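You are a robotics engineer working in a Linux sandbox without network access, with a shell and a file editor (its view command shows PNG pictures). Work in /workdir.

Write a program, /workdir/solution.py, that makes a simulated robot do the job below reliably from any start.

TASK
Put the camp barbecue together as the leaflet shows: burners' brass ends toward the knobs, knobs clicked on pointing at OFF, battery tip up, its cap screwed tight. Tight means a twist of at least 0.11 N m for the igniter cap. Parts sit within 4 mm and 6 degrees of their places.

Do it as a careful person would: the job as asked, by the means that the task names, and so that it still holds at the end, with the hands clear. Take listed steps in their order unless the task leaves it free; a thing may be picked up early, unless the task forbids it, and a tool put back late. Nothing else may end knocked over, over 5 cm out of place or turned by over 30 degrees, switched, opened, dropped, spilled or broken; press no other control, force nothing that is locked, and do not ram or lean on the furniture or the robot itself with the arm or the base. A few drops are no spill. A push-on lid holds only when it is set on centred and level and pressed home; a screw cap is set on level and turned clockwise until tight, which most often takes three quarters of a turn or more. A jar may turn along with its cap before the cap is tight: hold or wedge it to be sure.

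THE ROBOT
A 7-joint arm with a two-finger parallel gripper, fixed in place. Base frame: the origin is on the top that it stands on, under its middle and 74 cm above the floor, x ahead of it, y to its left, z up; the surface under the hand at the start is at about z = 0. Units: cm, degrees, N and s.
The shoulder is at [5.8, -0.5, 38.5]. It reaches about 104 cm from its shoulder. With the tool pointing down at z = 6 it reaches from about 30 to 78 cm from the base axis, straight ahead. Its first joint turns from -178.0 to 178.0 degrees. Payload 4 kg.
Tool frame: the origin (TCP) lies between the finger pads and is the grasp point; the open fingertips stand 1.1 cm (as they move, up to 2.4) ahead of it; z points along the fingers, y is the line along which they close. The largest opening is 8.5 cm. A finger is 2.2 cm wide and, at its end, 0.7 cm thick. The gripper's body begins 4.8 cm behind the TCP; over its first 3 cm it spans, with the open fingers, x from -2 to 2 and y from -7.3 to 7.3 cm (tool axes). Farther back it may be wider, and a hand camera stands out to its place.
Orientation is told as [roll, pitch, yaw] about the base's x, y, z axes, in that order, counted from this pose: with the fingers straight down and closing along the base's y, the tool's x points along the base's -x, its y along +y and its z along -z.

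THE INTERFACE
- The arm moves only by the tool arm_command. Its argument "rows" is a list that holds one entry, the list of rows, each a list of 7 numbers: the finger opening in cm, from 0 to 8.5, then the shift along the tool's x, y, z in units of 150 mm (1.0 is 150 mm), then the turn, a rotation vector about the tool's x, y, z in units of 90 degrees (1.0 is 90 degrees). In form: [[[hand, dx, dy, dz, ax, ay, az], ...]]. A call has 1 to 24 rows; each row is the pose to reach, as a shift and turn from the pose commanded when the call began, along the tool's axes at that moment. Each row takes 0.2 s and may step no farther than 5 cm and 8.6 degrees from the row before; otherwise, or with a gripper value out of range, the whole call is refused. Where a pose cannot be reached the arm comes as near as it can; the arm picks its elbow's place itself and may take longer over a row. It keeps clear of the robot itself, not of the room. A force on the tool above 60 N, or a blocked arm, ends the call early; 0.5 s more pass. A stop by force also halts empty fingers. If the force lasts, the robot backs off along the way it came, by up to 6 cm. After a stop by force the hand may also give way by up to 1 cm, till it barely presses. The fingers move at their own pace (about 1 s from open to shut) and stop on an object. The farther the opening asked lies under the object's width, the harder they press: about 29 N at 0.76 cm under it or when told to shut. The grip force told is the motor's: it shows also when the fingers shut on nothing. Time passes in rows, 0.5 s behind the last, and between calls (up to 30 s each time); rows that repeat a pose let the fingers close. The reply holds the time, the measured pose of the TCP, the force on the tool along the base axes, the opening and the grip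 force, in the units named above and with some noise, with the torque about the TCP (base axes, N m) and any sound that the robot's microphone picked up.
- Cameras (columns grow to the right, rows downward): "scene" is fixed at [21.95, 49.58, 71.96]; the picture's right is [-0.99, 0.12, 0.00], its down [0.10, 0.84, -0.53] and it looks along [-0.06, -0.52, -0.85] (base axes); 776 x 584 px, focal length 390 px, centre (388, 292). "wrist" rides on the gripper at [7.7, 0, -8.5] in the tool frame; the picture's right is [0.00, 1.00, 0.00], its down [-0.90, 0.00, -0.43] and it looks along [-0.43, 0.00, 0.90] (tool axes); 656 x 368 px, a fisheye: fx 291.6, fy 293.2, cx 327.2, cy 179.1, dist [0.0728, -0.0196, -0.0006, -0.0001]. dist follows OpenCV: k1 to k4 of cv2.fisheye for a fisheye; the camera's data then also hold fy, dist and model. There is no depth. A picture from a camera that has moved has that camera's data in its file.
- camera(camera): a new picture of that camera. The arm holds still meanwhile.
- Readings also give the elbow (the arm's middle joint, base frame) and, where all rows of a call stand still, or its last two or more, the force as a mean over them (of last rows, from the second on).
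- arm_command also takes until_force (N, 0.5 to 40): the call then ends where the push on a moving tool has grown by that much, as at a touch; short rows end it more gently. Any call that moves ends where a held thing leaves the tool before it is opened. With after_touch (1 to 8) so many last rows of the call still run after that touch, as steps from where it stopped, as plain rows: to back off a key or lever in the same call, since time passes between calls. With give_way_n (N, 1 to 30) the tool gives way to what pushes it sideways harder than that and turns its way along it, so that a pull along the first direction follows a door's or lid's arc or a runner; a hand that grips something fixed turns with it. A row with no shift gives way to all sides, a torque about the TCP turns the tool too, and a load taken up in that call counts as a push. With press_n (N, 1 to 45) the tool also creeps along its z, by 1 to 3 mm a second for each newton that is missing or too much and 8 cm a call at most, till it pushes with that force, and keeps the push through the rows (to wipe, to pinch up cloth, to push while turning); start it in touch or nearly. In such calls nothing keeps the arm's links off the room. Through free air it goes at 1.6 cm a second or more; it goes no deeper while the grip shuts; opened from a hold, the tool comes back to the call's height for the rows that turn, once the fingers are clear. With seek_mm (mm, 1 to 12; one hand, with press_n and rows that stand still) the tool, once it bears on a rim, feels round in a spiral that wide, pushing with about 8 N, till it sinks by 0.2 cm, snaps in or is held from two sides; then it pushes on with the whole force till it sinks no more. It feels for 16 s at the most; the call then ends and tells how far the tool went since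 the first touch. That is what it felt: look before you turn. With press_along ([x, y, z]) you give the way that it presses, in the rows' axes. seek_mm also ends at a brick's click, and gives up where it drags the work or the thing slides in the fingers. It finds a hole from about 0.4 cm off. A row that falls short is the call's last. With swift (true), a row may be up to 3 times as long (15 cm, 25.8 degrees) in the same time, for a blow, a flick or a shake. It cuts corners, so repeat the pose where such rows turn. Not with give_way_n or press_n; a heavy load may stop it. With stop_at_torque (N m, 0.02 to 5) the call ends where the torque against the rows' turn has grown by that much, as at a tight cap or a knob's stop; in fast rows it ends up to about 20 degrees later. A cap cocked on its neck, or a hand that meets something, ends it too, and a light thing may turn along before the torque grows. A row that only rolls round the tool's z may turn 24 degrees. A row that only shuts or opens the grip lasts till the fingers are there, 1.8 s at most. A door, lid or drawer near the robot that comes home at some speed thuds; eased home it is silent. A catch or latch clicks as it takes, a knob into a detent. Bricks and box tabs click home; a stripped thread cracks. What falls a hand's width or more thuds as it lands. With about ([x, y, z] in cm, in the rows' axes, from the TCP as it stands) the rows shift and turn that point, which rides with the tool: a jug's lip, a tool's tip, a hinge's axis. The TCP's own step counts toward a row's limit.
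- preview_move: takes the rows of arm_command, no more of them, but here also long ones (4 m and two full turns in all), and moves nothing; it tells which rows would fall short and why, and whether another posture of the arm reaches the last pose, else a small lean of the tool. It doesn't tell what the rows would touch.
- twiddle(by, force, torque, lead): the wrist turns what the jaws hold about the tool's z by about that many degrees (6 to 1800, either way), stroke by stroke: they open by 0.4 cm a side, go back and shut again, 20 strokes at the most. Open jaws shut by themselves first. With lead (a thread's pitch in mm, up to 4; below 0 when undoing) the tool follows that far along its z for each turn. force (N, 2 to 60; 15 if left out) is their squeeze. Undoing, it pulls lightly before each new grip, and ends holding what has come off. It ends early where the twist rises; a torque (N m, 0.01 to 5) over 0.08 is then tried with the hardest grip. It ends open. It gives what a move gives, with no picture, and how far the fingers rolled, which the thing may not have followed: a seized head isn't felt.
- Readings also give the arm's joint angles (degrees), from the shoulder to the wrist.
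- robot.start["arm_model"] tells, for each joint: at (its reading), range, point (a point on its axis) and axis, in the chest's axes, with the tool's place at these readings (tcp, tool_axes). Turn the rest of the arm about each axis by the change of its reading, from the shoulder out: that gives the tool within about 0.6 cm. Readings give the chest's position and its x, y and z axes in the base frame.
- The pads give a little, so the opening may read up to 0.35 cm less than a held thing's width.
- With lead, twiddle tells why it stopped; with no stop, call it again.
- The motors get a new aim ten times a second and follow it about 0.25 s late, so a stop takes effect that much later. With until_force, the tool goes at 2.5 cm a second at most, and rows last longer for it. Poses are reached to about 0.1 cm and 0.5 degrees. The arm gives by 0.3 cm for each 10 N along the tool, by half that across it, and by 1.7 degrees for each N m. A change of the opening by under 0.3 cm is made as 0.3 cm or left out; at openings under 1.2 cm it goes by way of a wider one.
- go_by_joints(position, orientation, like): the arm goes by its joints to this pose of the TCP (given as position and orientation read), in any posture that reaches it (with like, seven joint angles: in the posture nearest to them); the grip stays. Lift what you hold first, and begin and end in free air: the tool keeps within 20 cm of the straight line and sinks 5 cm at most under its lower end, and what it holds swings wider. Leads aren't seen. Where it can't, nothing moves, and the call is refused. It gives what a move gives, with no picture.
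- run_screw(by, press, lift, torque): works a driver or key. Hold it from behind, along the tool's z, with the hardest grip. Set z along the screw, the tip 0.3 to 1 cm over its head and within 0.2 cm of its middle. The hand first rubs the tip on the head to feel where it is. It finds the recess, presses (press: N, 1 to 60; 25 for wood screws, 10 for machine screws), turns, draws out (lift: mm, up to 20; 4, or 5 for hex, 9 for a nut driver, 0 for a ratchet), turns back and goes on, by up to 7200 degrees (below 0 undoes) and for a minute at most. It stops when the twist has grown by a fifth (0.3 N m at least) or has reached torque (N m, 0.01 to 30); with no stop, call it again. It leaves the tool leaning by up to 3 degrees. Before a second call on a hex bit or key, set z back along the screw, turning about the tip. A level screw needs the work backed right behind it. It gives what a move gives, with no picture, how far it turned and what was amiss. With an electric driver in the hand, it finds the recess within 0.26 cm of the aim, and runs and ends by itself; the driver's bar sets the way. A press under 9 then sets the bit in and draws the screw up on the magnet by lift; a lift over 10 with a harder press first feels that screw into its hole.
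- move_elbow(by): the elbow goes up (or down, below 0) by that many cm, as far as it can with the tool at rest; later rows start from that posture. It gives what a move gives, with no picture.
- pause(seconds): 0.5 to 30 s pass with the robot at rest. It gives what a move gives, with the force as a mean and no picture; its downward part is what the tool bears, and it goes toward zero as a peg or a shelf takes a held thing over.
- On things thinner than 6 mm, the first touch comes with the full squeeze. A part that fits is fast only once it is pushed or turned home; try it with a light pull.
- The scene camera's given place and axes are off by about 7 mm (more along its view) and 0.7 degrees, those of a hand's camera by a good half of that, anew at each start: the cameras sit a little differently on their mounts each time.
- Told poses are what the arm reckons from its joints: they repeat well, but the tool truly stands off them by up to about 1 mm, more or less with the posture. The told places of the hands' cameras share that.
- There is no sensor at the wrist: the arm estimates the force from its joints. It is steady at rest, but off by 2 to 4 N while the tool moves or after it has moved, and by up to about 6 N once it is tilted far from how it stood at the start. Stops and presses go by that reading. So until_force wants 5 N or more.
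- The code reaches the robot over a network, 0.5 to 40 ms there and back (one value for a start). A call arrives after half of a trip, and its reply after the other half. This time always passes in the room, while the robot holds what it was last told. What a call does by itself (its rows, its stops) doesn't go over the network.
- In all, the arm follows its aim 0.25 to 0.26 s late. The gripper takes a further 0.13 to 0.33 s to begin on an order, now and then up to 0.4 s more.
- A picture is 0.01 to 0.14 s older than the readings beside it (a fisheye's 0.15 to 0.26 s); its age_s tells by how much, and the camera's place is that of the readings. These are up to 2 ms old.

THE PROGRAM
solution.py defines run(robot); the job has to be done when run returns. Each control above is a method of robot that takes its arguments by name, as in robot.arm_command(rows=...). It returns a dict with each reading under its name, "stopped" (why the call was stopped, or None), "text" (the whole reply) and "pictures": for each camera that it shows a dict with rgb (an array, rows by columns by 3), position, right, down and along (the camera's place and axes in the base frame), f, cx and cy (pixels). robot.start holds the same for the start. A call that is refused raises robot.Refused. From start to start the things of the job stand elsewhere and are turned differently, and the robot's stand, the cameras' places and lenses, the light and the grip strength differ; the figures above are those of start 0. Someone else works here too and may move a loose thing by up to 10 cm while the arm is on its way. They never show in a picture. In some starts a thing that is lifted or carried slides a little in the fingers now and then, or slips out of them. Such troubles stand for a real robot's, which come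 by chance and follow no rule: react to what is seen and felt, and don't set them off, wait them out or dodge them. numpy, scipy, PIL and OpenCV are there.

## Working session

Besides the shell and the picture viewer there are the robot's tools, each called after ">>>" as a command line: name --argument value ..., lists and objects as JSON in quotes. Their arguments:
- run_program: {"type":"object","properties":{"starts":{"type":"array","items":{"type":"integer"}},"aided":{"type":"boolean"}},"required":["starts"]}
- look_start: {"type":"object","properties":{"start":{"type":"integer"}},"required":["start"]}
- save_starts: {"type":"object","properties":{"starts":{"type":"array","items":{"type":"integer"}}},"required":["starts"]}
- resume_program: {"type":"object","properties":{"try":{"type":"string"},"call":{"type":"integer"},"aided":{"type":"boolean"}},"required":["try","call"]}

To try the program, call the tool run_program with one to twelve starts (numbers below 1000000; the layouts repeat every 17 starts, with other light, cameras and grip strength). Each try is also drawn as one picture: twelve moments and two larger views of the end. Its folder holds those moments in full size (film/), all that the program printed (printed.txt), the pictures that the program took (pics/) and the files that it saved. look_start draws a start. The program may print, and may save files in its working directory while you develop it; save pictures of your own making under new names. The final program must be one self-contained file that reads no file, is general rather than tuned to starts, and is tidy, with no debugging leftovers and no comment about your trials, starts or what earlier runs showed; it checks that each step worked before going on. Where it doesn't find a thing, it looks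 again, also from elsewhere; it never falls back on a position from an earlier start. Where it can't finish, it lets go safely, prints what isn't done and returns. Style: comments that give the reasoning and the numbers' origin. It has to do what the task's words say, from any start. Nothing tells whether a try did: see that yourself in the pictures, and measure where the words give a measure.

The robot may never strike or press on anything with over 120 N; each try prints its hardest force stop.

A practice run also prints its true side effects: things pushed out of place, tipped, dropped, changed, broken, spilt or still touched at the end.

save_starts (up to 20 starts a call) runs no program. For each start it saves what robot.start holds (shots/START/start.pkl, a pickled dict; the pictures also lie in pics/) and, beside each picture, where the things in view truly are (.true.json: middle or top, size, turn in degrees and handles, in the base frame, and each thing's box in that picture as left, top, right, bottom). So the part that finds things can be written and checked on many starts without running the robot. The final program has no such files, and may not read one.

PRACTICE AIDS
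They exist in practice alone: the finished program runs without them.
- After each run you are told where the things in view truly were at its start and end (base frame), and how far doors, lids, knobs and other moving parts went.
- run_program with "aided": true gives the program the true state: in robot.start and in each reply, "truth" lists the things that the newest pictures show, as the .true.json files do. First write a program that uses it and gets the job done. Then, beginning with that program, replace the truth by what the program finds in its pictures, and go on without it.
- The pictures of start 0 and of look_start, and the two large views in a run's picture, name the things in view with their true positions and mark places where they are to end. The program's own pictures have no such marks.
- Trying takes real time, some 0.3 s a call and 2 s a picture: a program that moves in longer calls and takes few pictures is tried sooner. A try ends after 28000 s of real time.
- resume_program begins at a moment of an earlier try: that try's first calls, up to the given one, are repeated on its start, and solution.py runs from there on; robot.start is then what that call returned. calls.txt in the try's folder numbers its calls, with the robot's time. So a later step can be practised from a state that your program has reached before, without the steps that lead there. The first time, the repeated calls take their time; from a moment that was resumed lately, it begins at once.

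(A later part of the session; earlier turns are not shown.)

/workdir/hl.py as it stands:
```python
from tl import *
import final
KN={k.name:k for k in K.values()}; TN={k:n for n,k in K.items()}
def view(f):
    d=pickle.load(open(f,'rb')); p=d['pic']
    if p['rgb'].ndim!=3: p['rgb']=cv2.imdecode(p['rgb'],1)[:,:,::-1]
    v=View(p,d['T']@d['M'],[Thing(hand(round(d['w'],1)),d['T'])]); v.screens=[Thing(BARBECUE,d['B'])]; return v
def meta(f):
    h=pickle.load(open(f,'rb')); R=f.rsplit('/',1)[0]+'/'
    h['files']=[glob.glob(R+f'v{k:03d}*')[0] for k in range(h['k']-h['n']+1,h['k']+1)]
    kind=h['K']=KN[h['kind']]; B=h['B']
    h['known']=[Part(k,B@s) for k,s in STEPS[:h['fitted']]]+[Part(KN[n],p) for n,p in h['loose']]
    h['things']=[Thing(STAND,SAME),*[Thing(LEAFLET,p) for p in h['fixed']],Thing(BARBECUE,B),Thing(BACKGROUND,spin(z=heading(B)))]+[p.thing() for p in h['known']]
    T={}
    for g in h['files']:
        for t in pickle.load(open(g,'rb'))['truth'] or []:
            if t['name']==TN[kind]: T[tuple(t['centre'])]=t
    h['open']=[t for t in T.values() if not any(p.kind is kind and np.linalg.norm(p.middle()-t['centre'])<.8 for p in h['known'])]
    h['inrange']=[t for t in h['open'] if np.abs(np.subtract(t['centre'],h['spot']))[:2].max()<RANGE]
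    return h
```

```bash
cd /workdir; cat src/d_kinds.py src/e_arm.py
```

```text
# ----------------------------------------------------------------------------------------------
# The parts: how each is recognised, how it may be held, and where it belongs.
# ----------------------------------------------------------------------------------------------

ROUND = range(0, 360, 30)
STEEPEST = 56  # a tool that leans more than this has its wrist on the table
# How far a part may be off in the grip, along and about the tool's axes. The pads centre it and
# square it up. A small one is half hidden by the fingers: a picture only tells how far it sank.
LONG_PLAY = [0.5, 0.05, 0.5, 1, 3, 0.5]
SMALL_PLAY = [0.03, 0.01, 0.3, 0.01, 0.5, 0.01]


@dataclasses.dataclass(eq=False)
class Grasp:
    cost: float  # weighed against the hand's room in cm
    pose: np.ndarray  # of the tool, in the part's frame
    width: float  # of the part between the pads
    opening: float  # of the fingers as they come
    release: float  # and as they go
    play: list
    firm: bool = True  # else the part may turn as the fingers shut
    rest: int = 0  # the best of the kind's rests that it can be laid down in
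    laid: np.ndarray = dataclasses.field(default_factory=SAME.copy)  # the part's pose for that

    def lowest(self, tool):
        """The height of the hand's lowest corner, open or shut."""
        return min(shape.lowest(tool) for shape in (hand(self.width), hand(round(self.opening, 1)), WRIST))

    def suits(self, pose):
        """Whether the table leaves room for this grasp on a part in that pose."""
        return tilt(pose @ self.pose) > 180 - STEEPEST and self.lowest(pose @ self.pose) > 0.05


def grasps(tip, width, openings, release, yaws=(90, -90), pitches=(0,), spots=((0, 0),), cost=0.0,
           play=LONG_PLAY):
    """Grasps from above. `tip` is the height of the fingers' lowest corner; a pitch turns the tool
    about the closing line. Upright, central and wide open is best."""
    return [Grasp(cost + abs(pitch) / 100 + abs(y) / 20 + (yaw < 0) / 100 + (openings[0] - opening) / 4,
                  shift(x, y, tip + cos(pitch) + 1.1 * abs(sin(pitch))) @ spin(z=yaw) @ spin(y=pitch)
                  @ DOWN @ shift(z=1 - fingertip(width)), width, opening, release, play)
            for yaw in yaws for pitch in pitches for x, y in spots for opening in openings]


def pinches(corners, turns, bites, spots=(0,), rest=0):
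    """Grasps for a fallen part: from above once it is turned so, `bites` cm past where the pads meet it."""
    found = []
    for turn in turns:
        points = apply(turn, corners)
        sides = (points[side * points[:, 0] > np.max(side * points[:, 0]) - 0.03] for side in (-1, 1))
        left, right = ((side.min(axis=0) + side.max(axis=0)) / 2 for side in sides)
        (width, _, step), (x, y, z) = right - left, (right + left) / 2
        if abs(step) >= 0.7 * width:  # the pads would slide off
            continue
        for bite in bites:
            for grasp in grasps(-bite - abs(step) / 2, round(width, 1), (width + 1.3, width + 0.7), width + 1,
                                pitches=(0, 15, -15, 30, -30, 40, -40, 50, -50),
                                spots=[(0, along) for along in spots],
                                cost=(bites[0] - bite) / 2 + abs(step) / width):
                grasp.pose, grasp.firm, grasp.rest = inv(turn) @ shift(x, y, z) @ grasp.pose, False, rest
                found.append(grasp)
    return found


def wood_round(x, y):
    return [patch("wood", 0.8, [s * x], np.linspace(1 - y, y - 1, 8)) for s in (1, -1)] + [
        patch("wood", 0.8, np.linspace(1.3 - x, x - 1.3, 4), (-y, y))]


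@dataclasses.dataclass(eq=False)
class Kind:
    name: str
    shape: Shape
    probes: list  # the colours on and round it, as it stands on the table
    # The lowest scores that are believed; each lies between those of true finds and of false ones.
    least: float  # of the probes
    sure: float  # of a hunt
    grasps: list  # for taking it to its seat
    pinches: list  # for taking it up when it has fallen
    rests: list  # ways to lay it down, each a list of turns: upright, then those that lead there
    give: float  # how far from upright it can be let go: half the angle at which it would tip
    turns: tuple = (0,)  # the yaws that leave it looking the same
    drop: float = 0.0  # how far over its seat the fingers may be stopped; the walls then guide it

    def rescues(self):
        """The pinches that fit round the part, each with the best way to lay it down."""
        fitting = (self.laying(grasp) for grasp in self.pinches
                   if gap(Thing(WRIST, grasp.pose), Thing(self.shape, SAME)) > 0.5)
        return sorted((grasp for grasp in fitting if grasp), key=lambda grasp: grasp.cost)

    def laying(self, grasp):
        for rest, turns in list(enumerate([[SAME], *self.rests]))[grasp.rest:]:
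            turn = max(turns, key=lambda turn: tilt(turn @ grasp.pose))
            axis = unit(np.cross((turn @ grasp.pose)[:3, 2], [0, 0, -1]))
            give = 0 if rest else self.give
            for angle in np.arange(0, give + 1, 5):
                laid = self.shape.grounded(spin(*axis * angle) @ turn @ shift(*-self.shape.middle))
                fall = max(0.1 - grasp.lowest(laid @ grasp.pose), 0)  # where the hand would meet the table
                lean = 180 - tilt(laid @ grasp.pose)
                if lean < STEEPEST and fall <= give / 35:
                    cost = grasp.cost + 2 * rest + angle / 50 + fall / 2 + lean / 100
                    return dataclasses.replace(grasp, cost=cost, rest=rest, laid=shift(z=fall) @ laid)
        return None

    def sequels(self, grasp):
        """The best few grasps that get the part further once this one has laid it down."""
        better = [other for other in self.rescues if other.rest < grasp.rest] or self.grasps[:1]
        return list(itertools.islice((other for other in better if other.suits(grasp.laid)), 4))


ALONG = [(0, 0), (0, 2), (0, -2)]
LENGTHWISE = (0, 3, -3, 6, -6)
ANY_ROLL = [spin(y=roll) for roll in range(0, 360, 15)]
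ON_END = [spin(x=90), spin(x=-90)]
ON_SIDE = [spin(x=90) @ spin(z=yaw) for yaw in range(0, 360, 15)]
UPRIGHT = [spin(z=yaw) for yaw in range(0, 180, 15)]
UPSIDE_DOWN = [spin(x=180) @ turn for turn in UPRIGHT]

BURNERS = Kind(
    "burner", TUBE,
    [patch("white", 1.2, (-0.6, 0.6), np.linspace(-4.5, 6.8, 10)),
     patch("brass", 1.2, (-0.5, 0.5), (-6.8, -5.9)), *wood_round(1.8, 8)], 0.72, 0.3,
    grasps(0.25, 2.2, (3.5, 2.9), 3.0, pitches=(0, 15, -15, 30, -30), spots=ALONG),
    # Taken other than by its sides, a burner may roll in the fingers; on end that does no harm.
    pinches(TUBE.corners, ANY_ROLL[-2:] + ANY_ROLL[:3], (0.6, 0.25), LENGTHWISE)
    + pinches(TUBE.corners, ANY_ROLL[3:-2], (0.6, 0.25), LENGTHWISE, rest=1),
    rests=[ON_END, [spin(y=180)], [spin(y=90), spin(y=-90)]], give=15)
GUARDS = Kind(
    "flame guard", GUARD,
    [*(patch("grey", 1.2, (s * 0.6, s * 1.7), np.linspace(-7.6, 7.6, 9)) for s in (1, -1)),
     *wood_round(2.9, 8.9)], 0.86, 0.27,
    grasps(0.15, 4.4, (5.6, 5.1), 5.2, pitches=(0, 15, -15, 30, -30), spots=ALONG),
    pinches(GUARD.corners, ANY_ROLL, (0.9, 0.45, 0), LENGTHWISE)
    + [grasp for wall in GUARD.prisms[::2]
       for grasp in pinches(wall.corners, [spin(y=180)], [0.2], LENGTHWISE)],
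    rests=[ON_END, [spin(y=180)]], give=30, turns=(0, 180))
# The griddle is wider than the hand opens, so it is taken by a wall.
GRIDDLES = Kind(
    "griddle", GRIDDLE,
    [patch("dark", 0.8, np.linspace(-3.8, 3.8, 7), np.linspace(-8.2, 8.2, 9)),
     *wood_round(5.4, 9.6)], 0.9, 0.4,
    grasps(0.45, 0.3, (1.9, 1.3), 1.0, pitches=(0, 8, -8, 16, -16), spots=[(4.22, 0), (-4.22, 0)]),
    [grasp for wall in GRIDDLE.prisms[1:3] for grasp in pinches(wall.corners, [SAME], [0.5], (0, 3, -3))],
    rests=[], give=10, turns=(0, 180))
# A grate is taken round its three middle bars.
GRATES = Kind(
    "grate", GRATE,
    [patch("dark", 0.8, BARS * np.arange(-2, 3), np.linspace(-8.4, 8.4, 9)),
     patch("wood", 0.5, BARS * np.arange(-1.5, 2), np.linspace(-7, 7, 8)), *wood_round(5.2, 9.6)], 0.78, 0.4,
    grasps(0.12, 4.64, [5.3], 5.3, pitches=(0, 8, -8, 16, -16, 24, -24)),
    [grasp for grasp in pinches(Shape(*GRATE.prisms[1:4]).corners, [SAME], [0.35], (0, 3, -3))
     if grasp.opening < 5.5],
    rests=[], give=10, turns=(0, 180))
BATTERIES = Kind(
    "battery", BATTERY,
    [ring("blue", 0.2, 0.2), ring("grey", 0.4, 0.2), ring("grey", 4.8, 0.3),
     ring("wood", 2.5, 2)], 0.66, 0.38,
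    grasps(2.7, 1.36, [3.0], 2.4, yaws=ROUND, pitches=(0, 15, -15, 30), play=SMALL_PLAY)
    + grasps(3.2, 1.36, [2.6], 2.4, yaws=range(0, 360, 6), pitches=range(30, 56, 5), play=SMALL_PLAY),
    pinches(BATTERY.corners, ON_SIDE, [0.55], (0, -1))
    + pinches(BATTERY.prisms[0].corners, UPSIDE_DOWN, [0.8]),
    rests=[ON_SIDE], give=0, turns=ROUND, drop=1.1)
CAPS = Kind(
    "igniter cap", CAP, [ring("red", 2.7, 0.4), ring("dark", 2.7, 1.2), ring("wood", 1.2, 2.5)], 0.68, 0.45,
    grasps(0.9, 2.96, (4.4, 3.8), 4.4, yaws=ROUND, play=SMALL_PLAY),
    pinches(CAP.corners, ON_SIDE + UPRIGHT + UPSIDE_DOWN, [1.1]),
    rests=[ON_SIDE], give=20, turns=ROUND)
# A knob is taken by its blade, which the pads square up; failing that, round its base.
KNOBS = Kind(
    "knob", KNOB,
    [ring("dark", 0.8, 1.3), patch("white", 2.7, [0], (0.6, 0.9, 1.2)), ring("wood", 1.2, 2.5)], 0.75, 0.45,
    grasps(1.25, 1.2, [2.6], 2.2, pitches=(0, 12, -12, 24, -24), play=SMALL_PLAY)
    + grasps(0.2, 3.38, [4.6], 4.2, yaws=range(0, 360, 45), pitches=(0, 12), cost=0.4,
             play=[0.1, 0.1, 0.3, 0.01, 0.5, 10]),
    pinches(KNOB.corners, ON_SIDE + UPSIDE_DOWN, [1.2]) + pinches(KNOB.corners, UPRIGHT, [0.4]),
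    rests=[ON_SIDE], give=35)

# The leaflet's steps, with each part's seat in the barbecue's frame.
STEPS = ([(BURNERS, shift(x, 0, 4.4)) for x in BAYS]
         + [(GUARDS, shift(x, 0, 6.6)) for x in BAYS]
         + [(GRIDDLES, shift(-9.05, 0, 9.2)), (GRATES, shift(0, 0, 9.2)), (GRATES, shift(9.05, 0, 9.2))]
         + [(BATTERIES, shift(*WELL, 6.8)), (CAPS, shift(*WELL, 10.3))]
         + [(KNOBS, shift(*at, 9.8)) for at in STEMS])

BARBECUE_PROBES = [
    patch("red", 9.7, np.linspace(-12.5, 12.5, 11), (-15.5, -13, -10.7)),
    patch("dark", 9.7, np.linspace(-8, 8, 5), np.linspace(-5, 5, 4)),
    ("red", 10.4, np.array([(x, y) for x in (-13.8, 13.8) for y in np.linspace(-9, 9, 7)]
                           + [(x, 9.3) for x in np.linspace(-12, 12, 9)]))]
LEAFLET_PROBES = [
    patch("white", 0.7, np.linspace(-20, 20, 21), [-9.3]),
    patch("wood", 0, np.linspace(-20, 20, 21), [-10.4]),
    patch("white", 1.5, (-20.4, 20.4), [-8.9]), patch("wood", 1.5, (-21.7, 21.7), [-8.9]),
    patch("white", 9, (-20.3, 20.3), [-5.2])]


# ----------------------------------------------------------------------------------------------
# The arm.
# ----------------------------------------------------------------------------------------------

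BACK = 3.5  # the tool comes and goes this far along its own axis, which frees the fingertips


class Setback(Exception):
    """A step did not go as planned: the program looks afresh and tries again."""


class FellShort(Setback):
    """A joint met its stop, or the arm kept clear of its stand."""


class Arm:
    """Moves the tool to poses in the base frame; `aim` is the pose that was last commanded."""

    def __init__(self, robot):
        self.robot = robot
        model, chest = robot.start["arm_model"], robot.start["chest position"]
        self.home_joints = np.array(model["at"])
        self.limits = np.array(model["range"])[:, 1] - [15, 5, 105, 0, 15, 12, 15]
        self.pivots, self.axes = np.add(model["point"], chest), unit(np.array(model["axis"]))
        self.home = shift(*np.add(model["tcp"], chest))
        self.home[:3, :3] = Rotation.from_matrix(np.transpose(model["tool_axes"])).as_matrix()
        self.wrist = [0, 0, -np.linalg.norm(self.home[:3, 3] - self.pivots[5])]  # in the tool frame
        self.sounds = ""
        self.note(robot.start)
        self.aim, self.opening = self.pose, WIDEST

    def note(self, reply):
        self.reply, self.width = reply, reply["width"]
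        self.sounds += str(reply.get("heard", ""))
        turn = Rotation.from_euler("xyz", reply["orientation"], degrees=True)
        self.pose = shift(*reply["position"]) @ spin(*turn.as_rotvec(degrees=True)) @ DOWN
        return reply["stopped"]

    def forward(self, joints):
        """The tool's pose at these joint angles, and each joint's pivot and axis."""
        pose, pivots, axes = SAME, [], []
        for pivot, axis, angle in zip(self.pivots, self.axes, joints - self.home_joints):
            pivots.append(apply(pose, pivot))
            axes.append(pose[:3, :3] @ axis)
            pose = pose @ about(pivot, spin(*axis * angle))
        return pose @ self.home, np.array(pivots), np.array(axes)

    def outward(self, pose):
        """The level direction from the first joint to a pose."""
        return unit((pose[:3, 3] - self.pivots[0]) * [1, 1, 0])

    def drawn_in(self, pose):
        """The pose, shifted level until the arm is neither quite stretched nor quite folded."""
        x, y, z = apply(pose, self.wrist) - self.pivots[1]
        # Upper arm and forearm are 42 and 31.5 cm long, and the elbow bends by 140 degrees at most.
        least, most = np.sqrt(np.maximum(np.square([27, 72.5]) - z ** 2, 0))
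        scale = np.clip(np.hypot(x, y), least, most) / np.hypot(x, y) - 1
        return shift(scale * x, scale * y) @ pose

    def joints_for(self, pose):
        """Joint angles for a pose with the elbow up, or None where it is out of easy reach."""
        if apart(self.drawn_in(pose), pose) > 0:
            return None
        x, y, _ = self.outward(pose @ shift(*self.wrist))
        bearing = np.degrees(np.arctan2(y, x))
        joints = np.array([bearing, 35, 0, 85, 0, 60, wrap(heading(pose) - bearing + 180)])
        for _ in range(40):
            joints = np.clip(joints, -self.limits, self.limits)
            tool, pivots, axes = self.forward(joints)
            error = np.r_[pose[:3, 3] - tool[:3, 3], 20 * np.radians(turn_of(pose @ inv(tool)))]
            if np.linalg.norm(error) < 0.1:
                return joints
            slopes = np.vstack([np.cross(axes, tool[:3, 3] - pivots).T, 20 * axes.T])
            # The upper arm twists only where the others cannot do it; a joint at its limit stays.
            eased = slopes * [1, 1, 0.05, 1, 1, 1, 1] * (np.abs(joints) < self.limits)
            step = np.degrees(eased.T @ np.linalg.solve(slopes @ eased.T + 0.2 * np.eye(6), error))
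            joints += step * 20 / max(20, np.abs(step).max())
        return None

    def reaches(self, *poses):
        return all(self.joints_for(pose) is not None for pose in poses)

    def leaned(self, pose, angle):
        """The pose with its fingers swung away from the robot, which lengthens the reach."""
        return about(pose[:3, 3], spin(*np.cross(self.outward(pose), [0, 0, angle]))) @ pose

    def follow(self, poses, step=4.0, hold=0, **options):
        """Goes through the poses, `step` cm a row. Tells whether a touch that was asked for came."""
        path = [self.aim]
        for pose in poses:
            start, leg = path[-1], inv(path[-1]) @ pose
            leg = np.r_[leg[:3, 3], turn_of(leg)]
            count = np.ceil(max(np.linalg.norm(leg[:3]) / step, np.linalg.norm(leg[3:]) / 8, 0.5))
            path += [start @ nudge(leg * (i + 1) / count) for i in range(int(count))]
        path = path[1:] + path[-1:] * hold
        for first in range(0, len(path), 20):  # 20 rows stay under half a turn
            legs = inv(self.aim) @ np.array(path[first:first + 20])
            rows = [[self.opening, *(leg[:3, 3] / 15).tolist(), *(turn_of(leg) / 90).tolist()]
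                    for leg in legs]
            stopped = self.note(self.robot.arm_command(rows=[rows], **options))
            self.aim = self.aim @ legs[-1]
            missed = np.linalg.norm(self.aim[:3, 3] - self.pose[:3, 3]) > 1
            if missed and "would meet the robot" in self.reply["text"]:  # it gets free the way it came
                self.note(self.robot.arm_command(rows=[[[self.opening, 0, 0, -BACK / 15, 0, 0, 0]]]))
                self.aim = self.pose
                raise FellShort("the hand came too near the robot's stand")
            if stopped or missed or "press_n" in options:
                self.aim = self.pose
                if options and "left the tool" not in (stopped or ""):
                    return True
                raise Setback(stopped) if stopped else FellShort("the arm fell short of its aim")
        return False

    def creep(self, poses):
        """Goes where nothing should be in the way. 15 N is well over the force reading's drift."""
        if self.follow(poses, step=0.5, until_force=15):
            raise Setback("something is in the hand's way")

    def rest(self, seconds=0.5):
        self.note(self.robot.pause(seconds=seconds))

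    def settle(self, pose):
        """Goes to a pose in free air and takes out the arm's sag under its load."""
        self.follow([pose], step=1.5)
        self.rest()
        if np.linalg.norm(pose[:3, 3] - self.pose[:3, 3]) > 0.05:
            self.aim = self.pose  # rows are relative, so the correction stays in all later moves
            self.follow([pose])

    def press(self, force, **options):
        """Pushes straight down, however the tool leans."""
        self.follow([self.aim], hold=5, press_n=force, press_along=(-self.aim[2, :3]).tolist(), **options)
        if not self.reply["stopped"]:  # the tool goes on pushing, by aiming deeper than it gets
            self.aim = shift(z=-0.05 * force) @ self.pose

    def grip(self, opening):
        if opening != self.opening:
            self.opening = float(opening)
            self.note(self.robot.arm_command(rows=[[[self.opening, 0, 0, 0, 0, 0, 0]]]))

    def raise_elbow(self):
        """Turning the wrist makes the elbow wander sideways; the plans count on it being up."""
        if abs(self.reply["joint angles"][2]) > 30:
            self.note(self.robot.move_elbow(by=30))

    def sweep(self, goal):
        """Poses on the way to a goal as the joints would take it, so that none meets its stop."""
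        first, last = np.array(self.reply["joint angles"]), self.joints_for(goal)
        if last is None:
            raise Setback("a place is out of reach")
        count = int(max(np.abs(last - first).max() / 7, apart(self.aim, goal) / 3.5)) + 1
        return [self.forward(first + (last - first) * i / count)[0] for i in range(1, count)]
```

```bash
cd /workdir; cat src/z_debug.py; cat tmp/disp.py; cat lr.sh lg.sh sb.sh
```

```text
# ---- debugging appendix ----
import pickle, time, traceback, sys
np.set_printoptions(precision=2, suppress=True, linewidth=200)
LOG = open('log.txt', 'w')
def log(*a): print(*a, file=LOG, flush=True)
def xyz(P): return np.r_[P[:3, 3], turn_of(P)]
NAMES = dict(zip([BURNERS, GUARDS, GRIDDLES, GRATES, BATTERIES, CAPS, KNOBS], ['burner tube', 'flame guard', 'griddle plate', 'grill grate', 'igniter battery', 'igniter cap', 'gas knob']))
class Spy:
    def __init__(s, r): s.r = r; s.start = r.start; s.Refused = r.Refused; s.n = 0; s.last = None; s.truth = None; s.truths = []
    def __getattr__(s, k):
        f = getattr(s.r, k)
        def g(**kw):
            o = f(**kw); s.n += 1; s.last = o
            if k == 'camera': s.truth = o.get('truth'); s.truths = s.truths[-3:] + [s.truth or []]
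            if k in ('twiddle',) or o.get('heard') or (o.get('stopped') and ('until_force' not in kw or kw['until_force'] > 6 or 'left' in o['stopped'])) or 'press_n' in kw:
                log('      ', s.n, k, {a: b for a, b in kw.items() if a not in ('rows', 'press_along')}, o.get('position'), o.get('width'), o.get('heard', ''), (o.get('stopped') or '')[:150], o.get('fingers rolled', ''))
            return o
        return g
_look, _fit, _confirms, _hunt = Job.look, fit, confirms, hunt
JOB = []
def fit(shape, views, place, spread, *a):
    n, q = _fit(shape, views, place, spread, *a)
    who = sys._getframe(1).f_code.co_name
    if who not in ('recognise', 'remeasure', 'hunt', 'fit_on_end'): log('     fit', who, n, round(float(q), 2))
    return n, q
def confirms(*a):
    q = _confirms(*a); log('     confirms', sys._getframe(1).f_code.co_name, round(float(q), 2)); return q
def nearest(s, kind, c, truths):
    return min((t for T in truths for t in T or [] if t['name'] == NAMES[kind]), key=lambda t: np.linalg.norm(t['centre'] - c), default=None)
def hunt(shape, views, spot, things):
    s = JOB[0]; q, P = _hunt(shape, views, spot, things); c = apply(P, shape.middle); kind = next(k for k in NAMES if k.shape is shape); t = nearest(s, kind, c, s.robot.truths)
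    pickle.dump(dict(kind=kind.name, spot=spot, k=s.k, n=len(views), B=s.barbecue, fitted=len(s.fitted), loose=[(p.kind.name, p.pose) for p in s.loose], fixed=[f.pose for f in s.leaflet], P=P, q=q), open(f'hunt{s.k:03d}.pkl', 'wb'))
    log(f'  HUNT #{s.robot.n} v{s.k} n{len(views)}', kind.name, 'at', apply(inv(s.barbecue), spot).round(), f'sure {q:.2f}', apply(inv(s.barbecue), c).round(1), f'tilt {tilt(P):.0f}', t and f"| true off {np.linalg.norm(c - t['centre']):.1f} tilt {t['tilt']} {apply(inv(s.barbecue), t['centre']).round(1) if np.linalg.norm(c - t['centre']) > .5 else ''}")
    return q, P
_foe = fit_on_end
def fit_on_end(shape, views, pose):
    s = JOB[0]; q, P = _foe(shape, views, pose); c = apply(P, shape.middle); t = nearest(s, next(k for k in NAMES if k.shape is shape), c, s.robot.truths)
    log(f'  ONEND #{s.robot.n} v{s.k} share {q:.2f}', xyz(inv(pose) @ P).round(1), t and f"| true off {np.linalg.norm(c - t['centre']):.1f} tilt {t['tilt']} yaw {wrap(np.degrees(np.arctan2(P[1, 0], P[0, 0])) - t['yaw']):.0f}")
    return q, P
def look(s):
    JOB[:] = [s]; v = _look(s); tag = sys._getframe(1).f_code.co_name
    for up in (2, 3):
        if tag in ('look_down', '<listcomp>'): tag = sys._getframe(up).f_code.co_name
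    if tag == 'line_up': tag = 'lower'
    s.k = getattr(s, 'k', 0) + 1
    p = dict(v.picture); p['rgb'] = cv2.imencode('.jpg', p['rgb'][:, :, ::-1], [cv2.IMWRITE_JPEG_QUALITY, 97, cv2.IMWRITE_JPEG_SAMPLING_FACTOR, cv2.IMWRITE_JPEG_SAMPLING_FACTOR_444])[1]
    pickle.dump(dict(pic=p, T=s.arm.pose, w=s.arm.width, truth=s.robot.truth, M=s.mount, B=s.barbecue, held=s.held and (s.held.kind.name, s.held.pose), step=len(s.fitted), loose=[(p.kind.name, p.pose) for p in s.loose]), open(f'v{s.k:03d}_{tag}.pkl', 'wb'))
    if s.robot.truth and (s.held or tag == 'check_seat'):
        kind, Q = (s.held.kind, s.arm.pose @ s.held.pose) if s.held else (s.fitted[-1].kind, s.barbecue @ s.fitted[-1].pose)
        t = nearest(s, kind, apply(Q, kind.shape.middle), [s.robot.truth])
        if t:
            P = shift(*t['centre'][:2], t['foot_top_z'][0]) @ spin(z=t['yaw'])
            log('     truth', f'v{s.k}', t['name'], (s.arm.pose[:3, :3].T @ (P[:3, 3] - Q[:3, 3])) if s.held else xyz(inv(Q) @ P)[[0, 1, 2, 5]], 'tilt', t['tilt'])
    return v
Job.look = look
def traced(name, after=None):
    f = getattr(Job, name)
    def g(s, *a, **k):
        t0 = time.process_time()
        try: r = f(s, *a, **k)
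        except Setback as e:
            if not hasattr(e, 'told'): e.told = 1; log('!! SETBACK', name, s.robot.n, e, s.arm.pose[:3, 3], s.arm.width, s.barbecue is not None and apply(inv(s.barbecue), s.arm.pose[:3, 3]).round())
            raise
        if after: log(f'  {name} #{s.robot.n} t{s.arm.reply["t"]:.0f} cpu{time.process_time() - t0:.1f}', *after(s, a, r))
        return r
    setattr(Job, name, g)
def rel(s, P): return xyz(inv(s.barbecue) @ P)[[0, 1, 5]].round(1)
def gr(p, g): return f'w{g.width} at{g.pose[:2, 3].round(1)} yaw{heading(g.pose):.0f} pitch{180 - tilt(g.pose):.0f} lean{180 - tilt(p.pose @ g.pose):.0f} rest{g.rest} cost{g.cost:.1f} room{JOB[0].access(p, p.pose, g):.1f}'
def err(s, p):
    t = nearest(s, p.kind, p.middle(), [s.robot.truth])
    return t and f"v{s.k} true {(p.pose[:3, :3].T @ (t['centre'] - p.middle()))[:2]} {wrap(2 * (t['yaw'] - heading(p.pose))) / 2:.1f} t{t['tilt']}"
traced('measure_barbecue', lambda s, a, r: (xyz(s.barbecue), xyz(inv(MOUNT) @ s.mount)))
traced('survey', lambda s, a, r: [f'{p.kind.name[:5]}{rel(s, p.pose)}' for p in s.loose if p.kind is STEPS[len(s.fitted)][0]] + [rel(s, t.pose) for t in s.leaflet] + ['MISSING', [k.name for k in s.missing().elements()], 'leads', [apply(inv(s.barbecue), c).round()[:2].astype(int).tolist() for c in [p.middle() for p in s.lost] + s.leads if s.missing()[s.step()[0]]]])
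traced('plan', lambda s, a, r: [r and (r[0].kind.name, rel(s, r[0].pose), gr(r[0], r[1]), (xyz(r[2]).round(1) if r[2][2, 3] > 1 else rel(s, r[2])))])
traced('descend', lambda s, a, r: [round(r, 2), s.arm.reply['wrist_force']])
traced('take', lambda s, a, r: [s.arm.width, s.arm.reply['grip_force']])
traced('drag', lambda s, a, r: [s.arm.pose[:3, 3]])
traced('remeasure', lambda s, a, r: [err(s, a[0])])
traced('rearrange', lambda s, a, r: [])
traced('tug', lambda s, a, r: [s.arm.reply['wrist_force']])
traced('withdraw', lambda s, a, r: [])
traced('check_seat', lambda s, a, r: ['=====', len(s.fitted)])
for n in ('install', 'take_stock'): traced(n)
ERR = open('err.txt', 'w')
def tracked(name):
    f = getattr(Arm, name)
    def g(s, *a, **k):
        a0 = s.aim; r = f(s, *a, **k)
        print(s.robot.n, name, sys._getframe(1).f_code.co_name, (s.aim[:3, 3] - a0[:3, 3]).round(1), 'err', s.pose[:3, 3] - s.aim[:3, 3], turn_of(s.pose @ inv(s.aim)).round(1), np.round(s.reply['joint angles']).astype(int), s.reply['t'], 'T' if r else '', file=ERR, flush=True)
        return r
    setattr(Arm, name, g)
for n in ('follow', 'rest', 'grip', 'raise_elbow'): tracked(n)
_run = run
def run(robot): _run(Spy(robot))
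import sys; sys.path.insert(0,'/workdir')
from hl import *
for R in sorted(glob.glob(sys.argv[1])):
    seen={}
    for f in sorted(glob.glob(R+'/v*.pkl')):
        d=pickle.load(open(f,'rb')); T=d['truth']
        if not T or d['B'] is None: continue
        b=[t for t in T if t['name']=='camp barbecue']
        if not b: continue
        B=d['B']
        for i,(k,s) in enumerate(STEPS[:d['step']-('check_seat' in f)]):
            c=apply(B@s@shift(z=-THREAD*(k is CAPS)),k.shape.middle); ts=[t for t in T if t['name']==TN[k]]
            t=min(ts,key=lambda t:np.linalg.norm(t['centre']-c),default=None)
            if not t: continue
            o=B[:3,:3].T@(t['centre']-c)
            if np.linalg.norm(o)>4: continue
            y=wrap(2*(t['yaw']-heading(B)))/2*(k.turns is not ROUND)
            if (np.linalg.norm(o)>.33 or abs(y)>3.5 or t['tilt']>3) and not(i in seen and np.linalg.norm(seen[i]-o)<.25):
                seen[i]=o; print(f[5:-4],i,k.name,o.round(1),round(y),t['tilt'])
# recovery view of a log: lines with call numbers from $2 to $3
sh lg.sh $1 ${4:-170} | awk -v a=${2:-0} -v b=${3:-99999} '{ if (match($0, /#[0-9]+/)) n = substr($0, RSTART+1, RLENGTH-1)+0; if (n>=a && n<=b) print }' | grep -v -E 'fit (measure_barb|track_b|check_s|measure_held)|confirms|measure_barbecue #|withdraw #|truth v|dropped on purpose' | sed -e 's/np.int64//g'
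# compact view of a log
sed -e 's/stopped in row [0-9]*: the force on the tool changed.*/touch/' -e 's/stopped in row [0-9]*: //' -e 's/; the commanded pose.*//' -e 's/arm_command //' -e 's/array(//g' -e 's/  */ /g' -e 's/cpu[0-9.]* //' -e "s/'until_force'/uf/" $1/log.txt | cut -c1-${2:-170}
# batch in the stand-in: sh sb.sh from to
export OMP_NUM_THREADS=1 OPENBLAS_NUM_THREADS=1
python sim.py "list($1)[0::2]" > tmp/s0.txt 2>&1 &
python sim.py "list($1)[1::2]" > tmp/s1.txt 2>&1; wait
cat tmp/s0.txt tmp/s1.txt | sed -e 's/!the held thing left the tool/!lost/g' -e 's/!there is no room for the fingers at the [a-z]*\( guard\)\?/!noroom/g' -e 's/  */ /g' -e 's/\[ /[/g' | sort -n > tmp/s.txt
awk '{print $4}' tmp/s.txt | sort | uniq -c | tr '\n' ' '
```

```bash
cd /workdir; export OMP_NUM_THREADS=1 OPENBLAS_NUM_THREADS=1; sed -i "s/if not T or d\['B'\] is None: continue/if not T or d['B'] is None or 'measure_barb' in f: continue/" tmp/disp.py; timeout 500 python tmp/disp.py 'runs/03[4-8]_*' 2>&1 | head -60
```

```text
034_start133/v159_survey 5 flame guard [-0.1  0.3  0.1] 1 0
034_start133/v232_survey 10 igniter cap [0.2 0.3 0. ] 0 0
034_start133/v232_survey 11 knob [ 0.3 -0.3  0.1] 1 0
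038_start165/v084_remeasure 9 battery [0.3 0.2 0.1] 0 1
```

```bash
cd /workdir; cat src/a_geom.py src/b_shapes.py
```

```text
"""Puts the camp barbecue together: burners, flame guards, griddle and grates, battery, cap, knobs.

The hand camera charts the table, and models of the parts are fitted to its pictures. Each part is
looked at again before it is taken, measured in the fingers together with the barbecue, lowered by
touch and then checked in its seat. After any setback the program looks afresh. A part that has
fallen is hunted for, turned upright on the table if need be, and fitted like any other.
"""
import collections
import contextlib
import dataclasses
import functools
import itertools

import cv2
import numpy as np
from scipy.ndimage import uniform_filter
from scipy.spatial import ConvexHull
from scipy.spatial.transform import Rotation

# ----------------------------------------------------------------------------------------------
# Poses are 4 x 4 matrices; lengths are in cm and angles in degrees.
# ----------------------------------------------------------------------------------------------

inv = np.linalg.inv
SAME = np.eye(4)
DOWN = np.diag([-1.0, 1.0, -1.0, 1.0])  # the tool at roll, pitch and yaw 0


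def shift(x=0.0, y=0.0, z=0.0):
    pose = np.eye(4)
    pose[:3, 3] = x, y, z
    return pose


def spin(x=0.0, y=0.0, z=0.0):
    """The turn by this rotation vector."""
    pose = np.eye(4)
    pose[:3, :3] = cv2.Rodrigues(np.radians(np.array([x, y, z], float)))[0]
    return pose


def nudge(six):
    return shift(*six[:3]) @ spin(*six[3:6])


def turn_of(pose):
    return Rotation.from_matrix(pose[:3, :3]).as_rotvec(degrees=True)


def apply(pose, points):
    return np.asarray(points, float) @ pose[:3, :3].T + pose[:3, 3]


def at_height(pose, z):
    return shift(z=z - pose[2, 3]) @ pose


def slid(pose, numbers):
    """The pose moved in its own level plane: by x, by y and by a yaw."""
    return pose @ shift(*numbers[:2]) @ spin(z=numbers[2])


def about(point, turn):
    return shift(*point) @ turn @ shift(*-np.asarray(point))


def heading(pose):
    """The yaw, read from the y axis: the closing line of the tool, the length of a part."""
    return np.degrees(np.arctan2(-pose[0, 1], pose[1, 1]))


def tilt(pose):
    return np.degrees(np.arccos(np.clip(pose[2, 2], -1, 1)))


def on_end(pose):
    return abs(pose[2, 1]) > 0.999


def apart(a, b):
    """The level distance between two poses."""
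    return np.linalg.norm(a[:2, 3] - b[:2, 3])


def near(offset, length, angle):
    return np.linalg.norm(offset[:3, 3]) < length and np.linalg.norm(turn_of(offset)) < angle


def wrap(angle):
    return (angle + 180) % 360 - 180


def unit(vectors):
    return vectors / (np.linalg.norm(vectors, axis=-1, keepdims=True) + 1e-9)


def sin(angle):
    return np.sin(np.radians(angle))


def cos(angle):
    return np.cos(np.radians(angle))


# ----------------------------------------------------------------------------------------------
# Shapes. One model of each thing serves to find it, to measure it and to keep clear of it.
# ----------------------------------------------------------------------------------------------

COLOURS = ["wood", "red", "white", "dark", "brass", "blue", "grey", "slate"]


class Prism:
    """A convex outline drawn out along one axis. A round one shows no creases on its side."""

    def __init__(self, outline, axis, span, colour=None, rounded=False):
        outline = np.array(outline, float)
        outline = outline[ConvexHull(outline).vertices]
        sides = np.roll(outline, -1, axis=0) - outline
        normals = np.insert(unit(sides[:, ::-1] * [1, -1]), axis, 0, axis=1)
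        low, high = (np.insert(outline, axis, end, axis=1) for end in span)
        along = np.eye(3)[axis]
        self.colour, self.corners = colour, np.vstack([low, high])
        self.normals = np.vstack([normals, -along, along])
        self.offsets = (self.corners @ self.normals.T).max(axis=0)
        self.edges = []  # two ends, the normals of the two faces, whether it is rounded off
        for i, normal in enumerate(normals):
            j = (i + 1) % len(normals)
            self.edges += [(low[i], low[j], normal, -along, False),
                           (high[i], high[j], normal, along, False),
                           (low[j], high[j], normal, normals[j], rounded)]

    def distance(self, points):
        """Below zero inside; outside it is never more than the true distance."""
        return (points @ self.normals.T - self.offsets).max(axis=-1)

    def hides(self, eye, points, margin):
        """Whether the line of sight to each point passes within `margin` of the prism."""
        room = self.offsets + margin - self.normals @ eye
        rate = (points - eye) @ self.normals.T
        share = room / np.where(np.abs(rate) < 1e-9, 1e-9, rate)
        enter = np.where(rate <= -1e-9, share, 0).max(axis=-1)
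        leave = np.where(rate > -1e-9, share, 1).min(axis=-1)
        return enter < leave


def box(x, y, z, colour=None):
    return Prism(list(itertools.product(x, y)), 2, sorted(z), colour)


def rod(radius, z, colour=None, at=(0, 0), sides=24):
    angles = np.arange(sides) * 360 / sides
    return Prism(np.c_[cos(angles), sin(angles)] * radius + at, 2, z, colour, rounded=True)


def bar(half_profile, y, colour=None):
    """A prism along y; its profile, in x and z, is the same on both sides."""
    return Prism([(side * x, z) for x, z in half_profile for side in (1, -1)], 1, y, colour)


class Shape:
    """Prisms that make up a thing, with points about `spacing` apart along their edges."""

    def __init__(self, *prisms, spacing=0.5, shiny=False):
        self.prisms, self.shiny = prisms, shiny
        samples = []
        for prism in prisms:
            colour = COLOURS.index(prism.colour) if prism.colour else -1
            for a, b, left, right, rounded in prism.edges:
                count = int(np.ceil(np.linalg.norm(b - a) / spacing))
                points = a + np.outer((np.arange(count) + 0.5) / count, b - a)
                for other in prisms:  # where prisms of one colour join, there is no edge
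                    if other is not prism and other.colour == prism.colour:
                        for way in (2 * left - right, 2 * right - left):
                            points = points[other.distance(points + 0.01 * way) > 0]
                facts = [*unit(b - a), *left, *right, rounded, colour]
                samples.append(np.c_[points, np.tile(facts, (len(points), 1))])
        samples = np.vstack(samples)
        self.points, self.tangents, self.left, self.right = np.split(samples[:, :12], 4, axis=1)
        self.rounded, self.colours = samples[:, 12] > 0, samples[:, 13].astype(int)
        self.corners = np.vstack([prism.corners for prism in prisms])
        self.bounds = self.corners.min(axis=0), self.corners.max(axis=0)
        self.middle = np.mean(self.bounds, axis=0)
        self.radius = np.linalg.norm(self.points[:, :2], axis=1).max()
        self.long = self.radius > 5

    def lowest(self, pose):
        return apply(pose, self.corners)[:, 2].min()

    def grounded(self, pose):
        """The pose, raised or lowered until the shape just touches the plane z = 0."""
        return shift(z=-self.lowest(pose)) @ pose

    def distance(self, points):
        return np.min([prism.distance(points) for prism in self.prisms], axis=0)

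    def spans(self, points):
        """Whether any of the points lies within the shape's bounding box."""
        return np.all((points > self.bounds[0]) & (points < self.bounds[1]), axis=1).any()

    def hides(self, eye, points, margin):
        return np.any([prism.hides(eye, points, margin) for prism in self.prisms], axis=0)

    def edges_seen_from(self, eye):
        """The numbers of the edge points that show from there; and which points lie on creases."""
        left = np.sum((eye - self.points) * self.left, axis=1) > 0
        right = np.sum((eye - self.points) * self.right, axis=1) > 0
        facing = np.flatnonzero(np.where(self.rounded, left ^ right, left | right) & (self.colours >= 0))
        return facing[~self.hides(eye, self.points[facing], -0.02)], left & right


Thing = collections.namedtuple("Thing", "shape pose")


def gap(a, b):
    """The distance between two things, counted up to 3 cm."""
    least = 3.0
    for one, other in ((a, b), (b, a)):
        points = apply(inv(other.pose) @ one.pose, one.shape.points)
        low, high = other.shape.bounds
        points = points[np.all((points > low - least) & (points < high + least), axis=1)]
        if len(points):
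            least = min(least, other.shape.distance(points).min())
    return least


# The things' sizes were measured in close pictures and by the opening of the fingers. A part's
# origin is the middle of its foot. The long ones run along y; a knob points along +y.
TUBE_PROFILE = [(0.6, 0), (1.1, 0.4), (1.1, 1.2), (0.6, 1.6)]
TUBE = Shape(bar(TUBE_PROFILE, (-5.22, 7.3), "white"), bar(TUBE_PROFILE, (-7.3, -5.22), "brass"), shiny=True)
GUARD = Shape(*(Prism([(s * x, z) for x, z in sheet], 1, (-8.1, 8.1), "slate") for s in (1, -1)
                for sheet in ([(2.2, 0), (2.2, 0.9), (2.05, 0.9), (2.05, 0)],
                              [(2.2, 0.9), (0, 2.1), (0, 1.93), (2.2, 0.73)])))
GRIDDLE = Shape(box((-4.37, 4.37), (-8.77, 8.77), (0, 0.4), "dark"),
                *(box((s * 4.08, s * 4.37), (-8.77, 8.77), (0, 2.13), "dark") for s in (1, -1)),
                *(box((-4.37, 4.37), (s * 8.5, s * 8.77), (0, 1.15), "dark") for s in (1, -1)))
BARS = 2.07  # from one bar of a grate to the next
GRATE = Shape(*(box((x - 0.24, x + 0.24), (-8.79, 8.79), (0.05, 1.03), "dark")
                for x in BARS * np.arange(-2, 3)),
              *(box((-4.38, 4.38), (s * 8.22, s * 8.79), (0.05, 1.03), "dark") for s in (1, -1)))
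# The battery's bare upper third mirrors the table, so it is given no colour.
BATTERY = Shape(rod(0.69, (0, 3.3), "blue"), rod(0.69, (3.3, 4.76)), rod(0.69, (4.76, 4.78), "grey"))
CAP = Shape(rod(1.5, (0, 2.6), "dark"), rod(0.83, (2.6, 2.92), "red"))
THREAD = 0.6  # how far the cap sinks as it is screwed on
KNOB = Shape(rod(1.69, (0, 1.13), "dark"), bar([(0.6, 1.13), (0.54, 2.67)], (-1.62, 1.62), "dark"),
             box((-0.23, 0.23), (0.28, 1.56), (2.67, 2.69), "white"), spacing=0.25)

# The barbecue's origin is on the table under the middle of its firebox; the knobs' deck lies at -y.
BAYS = (-9, 0, 9)
STEMS = [(x, -13.05) for x in (-10.5, -4.0, 2.5)]
WELL = (10.3, -13.05)
BARBECUE = Shape(
    box((-14.15, 14.15), (-16.75, -9.6), (0, 9.65)),  # deck
    box((-14, 14), (-9.5, 9.5), (0, 2.2)),  # floor
    *(box((-14.15, 14.15), (s * 9.0, s * 9.6), (0, 10.4)) for s in (1, -1)),  # walls
    *(box((s * 13.6, s * 14.15), (-9.6, 9.6), (0, 10.4)) for s in (1, -1)),
    *(box((-14, 14), (s * 7.5, s * 9.5), (0, 6.6)) for s in (1, -1)),  # the flame guards' ledges
    *(box((-14, 14), (s * 8.3, s * 9.5), (0, 9.2)) for s in (1, -1)),  # the grates' ledges
    *(box((x - 1.6, x + 1.6), (s * 4.45, s * 4.95), (0, 6)) for x in BAYS for s in (1, -1)),  # cradles
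    *(rod(0.28, (9.65, 10.9), at=at, sides=4) for at in STEMS),
    rod(1.05, (9.65, 10.3), at=WELL, sides=8),
    box((14, 16.3), (-13.8, -12.3), (4, 6.5)),  # gas inlet
    *(box((s * 14, s * 16.85), (-4.9, 4.9), (8, 9)) for s in (1, -1)), spacing=1)  # handles
# Its pose is measured by what stays in sight to the end: the deck, the rounded rim and the sockets.
RIM = [(s * (0.09 + 0.2 * sin(a)), 10.23 + 0.2 * cos(a)) for s in (1, -1) for a in (10, 35, 60, 90)]
TOP = Shape(
    box((-14.15, 14.15), (-16.73, -9.5), (9.64, 9.65), "red"),
    *(Prism(np.add(RIM, (s * 9.29, 0)), 0, (-13.6, 13.6), "red", rounded=True) for s in (1, -1)),
    *(Prism(np.add(RIM, (s * 13.87, 0)), 1, (-9.6, 9.6), "red", rounded=True) for s in (1, -1)),
    *(rod(0.9, (9.65, 9.8), "white", at) for at in STEMS),
    rod(1.05, (9.65, 10.3), "dark", WELL))

LEAFLET = Shape(Prism([(-9.65, 0), (3.3, 26.5), (3.4, 26.5), (-9.55, 0)], 0, (-21, 21), "white"),
                Prism([(-9.5, 0), (3.4, 26.4), (9.65, 0)], 0, (-20.9, 20.9)), spacing=1.5)
TABLE = Shape(box((-150, 150), (-150, 150), (-20, 0)), spacing=100)
# The robot stands at the table's back edge. No picture covers what is behind that, so it counts as solid.
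BACKGROUND = Shape(box((-150, 150), (17, 60), (0, 100)), spacing=100)
# The robot's own stand, in the base frame: foot, plate, first link and camera pole.
STAND = Shape(rod(11.5, (0, 6.5), sides=16), box((-10, 11.5), (-14, 21), (6.5, 10)),
              rod(5, (10, 45), at=(6, 0), sides=8), rod(4.5, (10, 70), at=(-6, 16), sides=8), spacing=1.5)
# Behind the hand, in the tool frame: the camera with its bracket, and the wrist.
WRIST = Shape(box((0, 10), (-2.5, 2.5), (-12, -7.5)), box((0, 9), (-4.5, 4.5), (-16.5, -12)),
              box((-5.5, -3), (-2.3, 2.3), (-11.5, -7.5)), rod(4.8, (-36, -14), sides=8), spacing=1.5)
WIDEST = 8.5


def fingertip(width):
    """How far the tips stand ahead of the TCP. On their 5.75 cm links they swing from 1.1 to 2.4."""
    return 1.1 - 4.4 + np.sqrt(5.75 ** 2 - (width / 2 - 0.57) ** 2)


@functools.cache
def hand(width):
    """The gripper at an opening, in the tool frame; its linkage is as the hand camera shows it."""
    inner, tip = width / 2, fingertip(width)
    swing = np.degrees(np.arccos((inner - 0.57) / 5.75)) - 56.7
    y, z = 3.06 + 3.17 * cos(swing), -8.35 + 3.17 * sin(swing)
    finger = [(inner, tip), (inner + 0.7, tip), (inner + 1.15, tip - 1.2),
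              (inner + 1.15, tip - 4), (inner, tip - 4)]
    links = [(inner + 0.1, tip - 3.9), (inner + 1.2, tip - 3.9), (inner + 3.2, tip - 4.7),
             (y + 0.7, z), (y + 0.3, z - 0.8), (0.7, -8.5)]
    knuckle = [(inner + 0.1, tip - 3.9), (inner + 1.3, tip - 3.9), (2, -8.5), (0.7, -8.5)]
    return Shape(*(Prism([(s * a, b) for a, b in outline], 0, (-half, half))
                   for s in (1, -1) for outline, half in ((finger, 1.1), (links, 1.3), (knuckle, 2.0))),
                 box((-2.0, 2.0), (-3.8, 3.8), (-8.7, -6.3)), rod(3.8, (-14, -8.7), sides=12), spacing=1)
```

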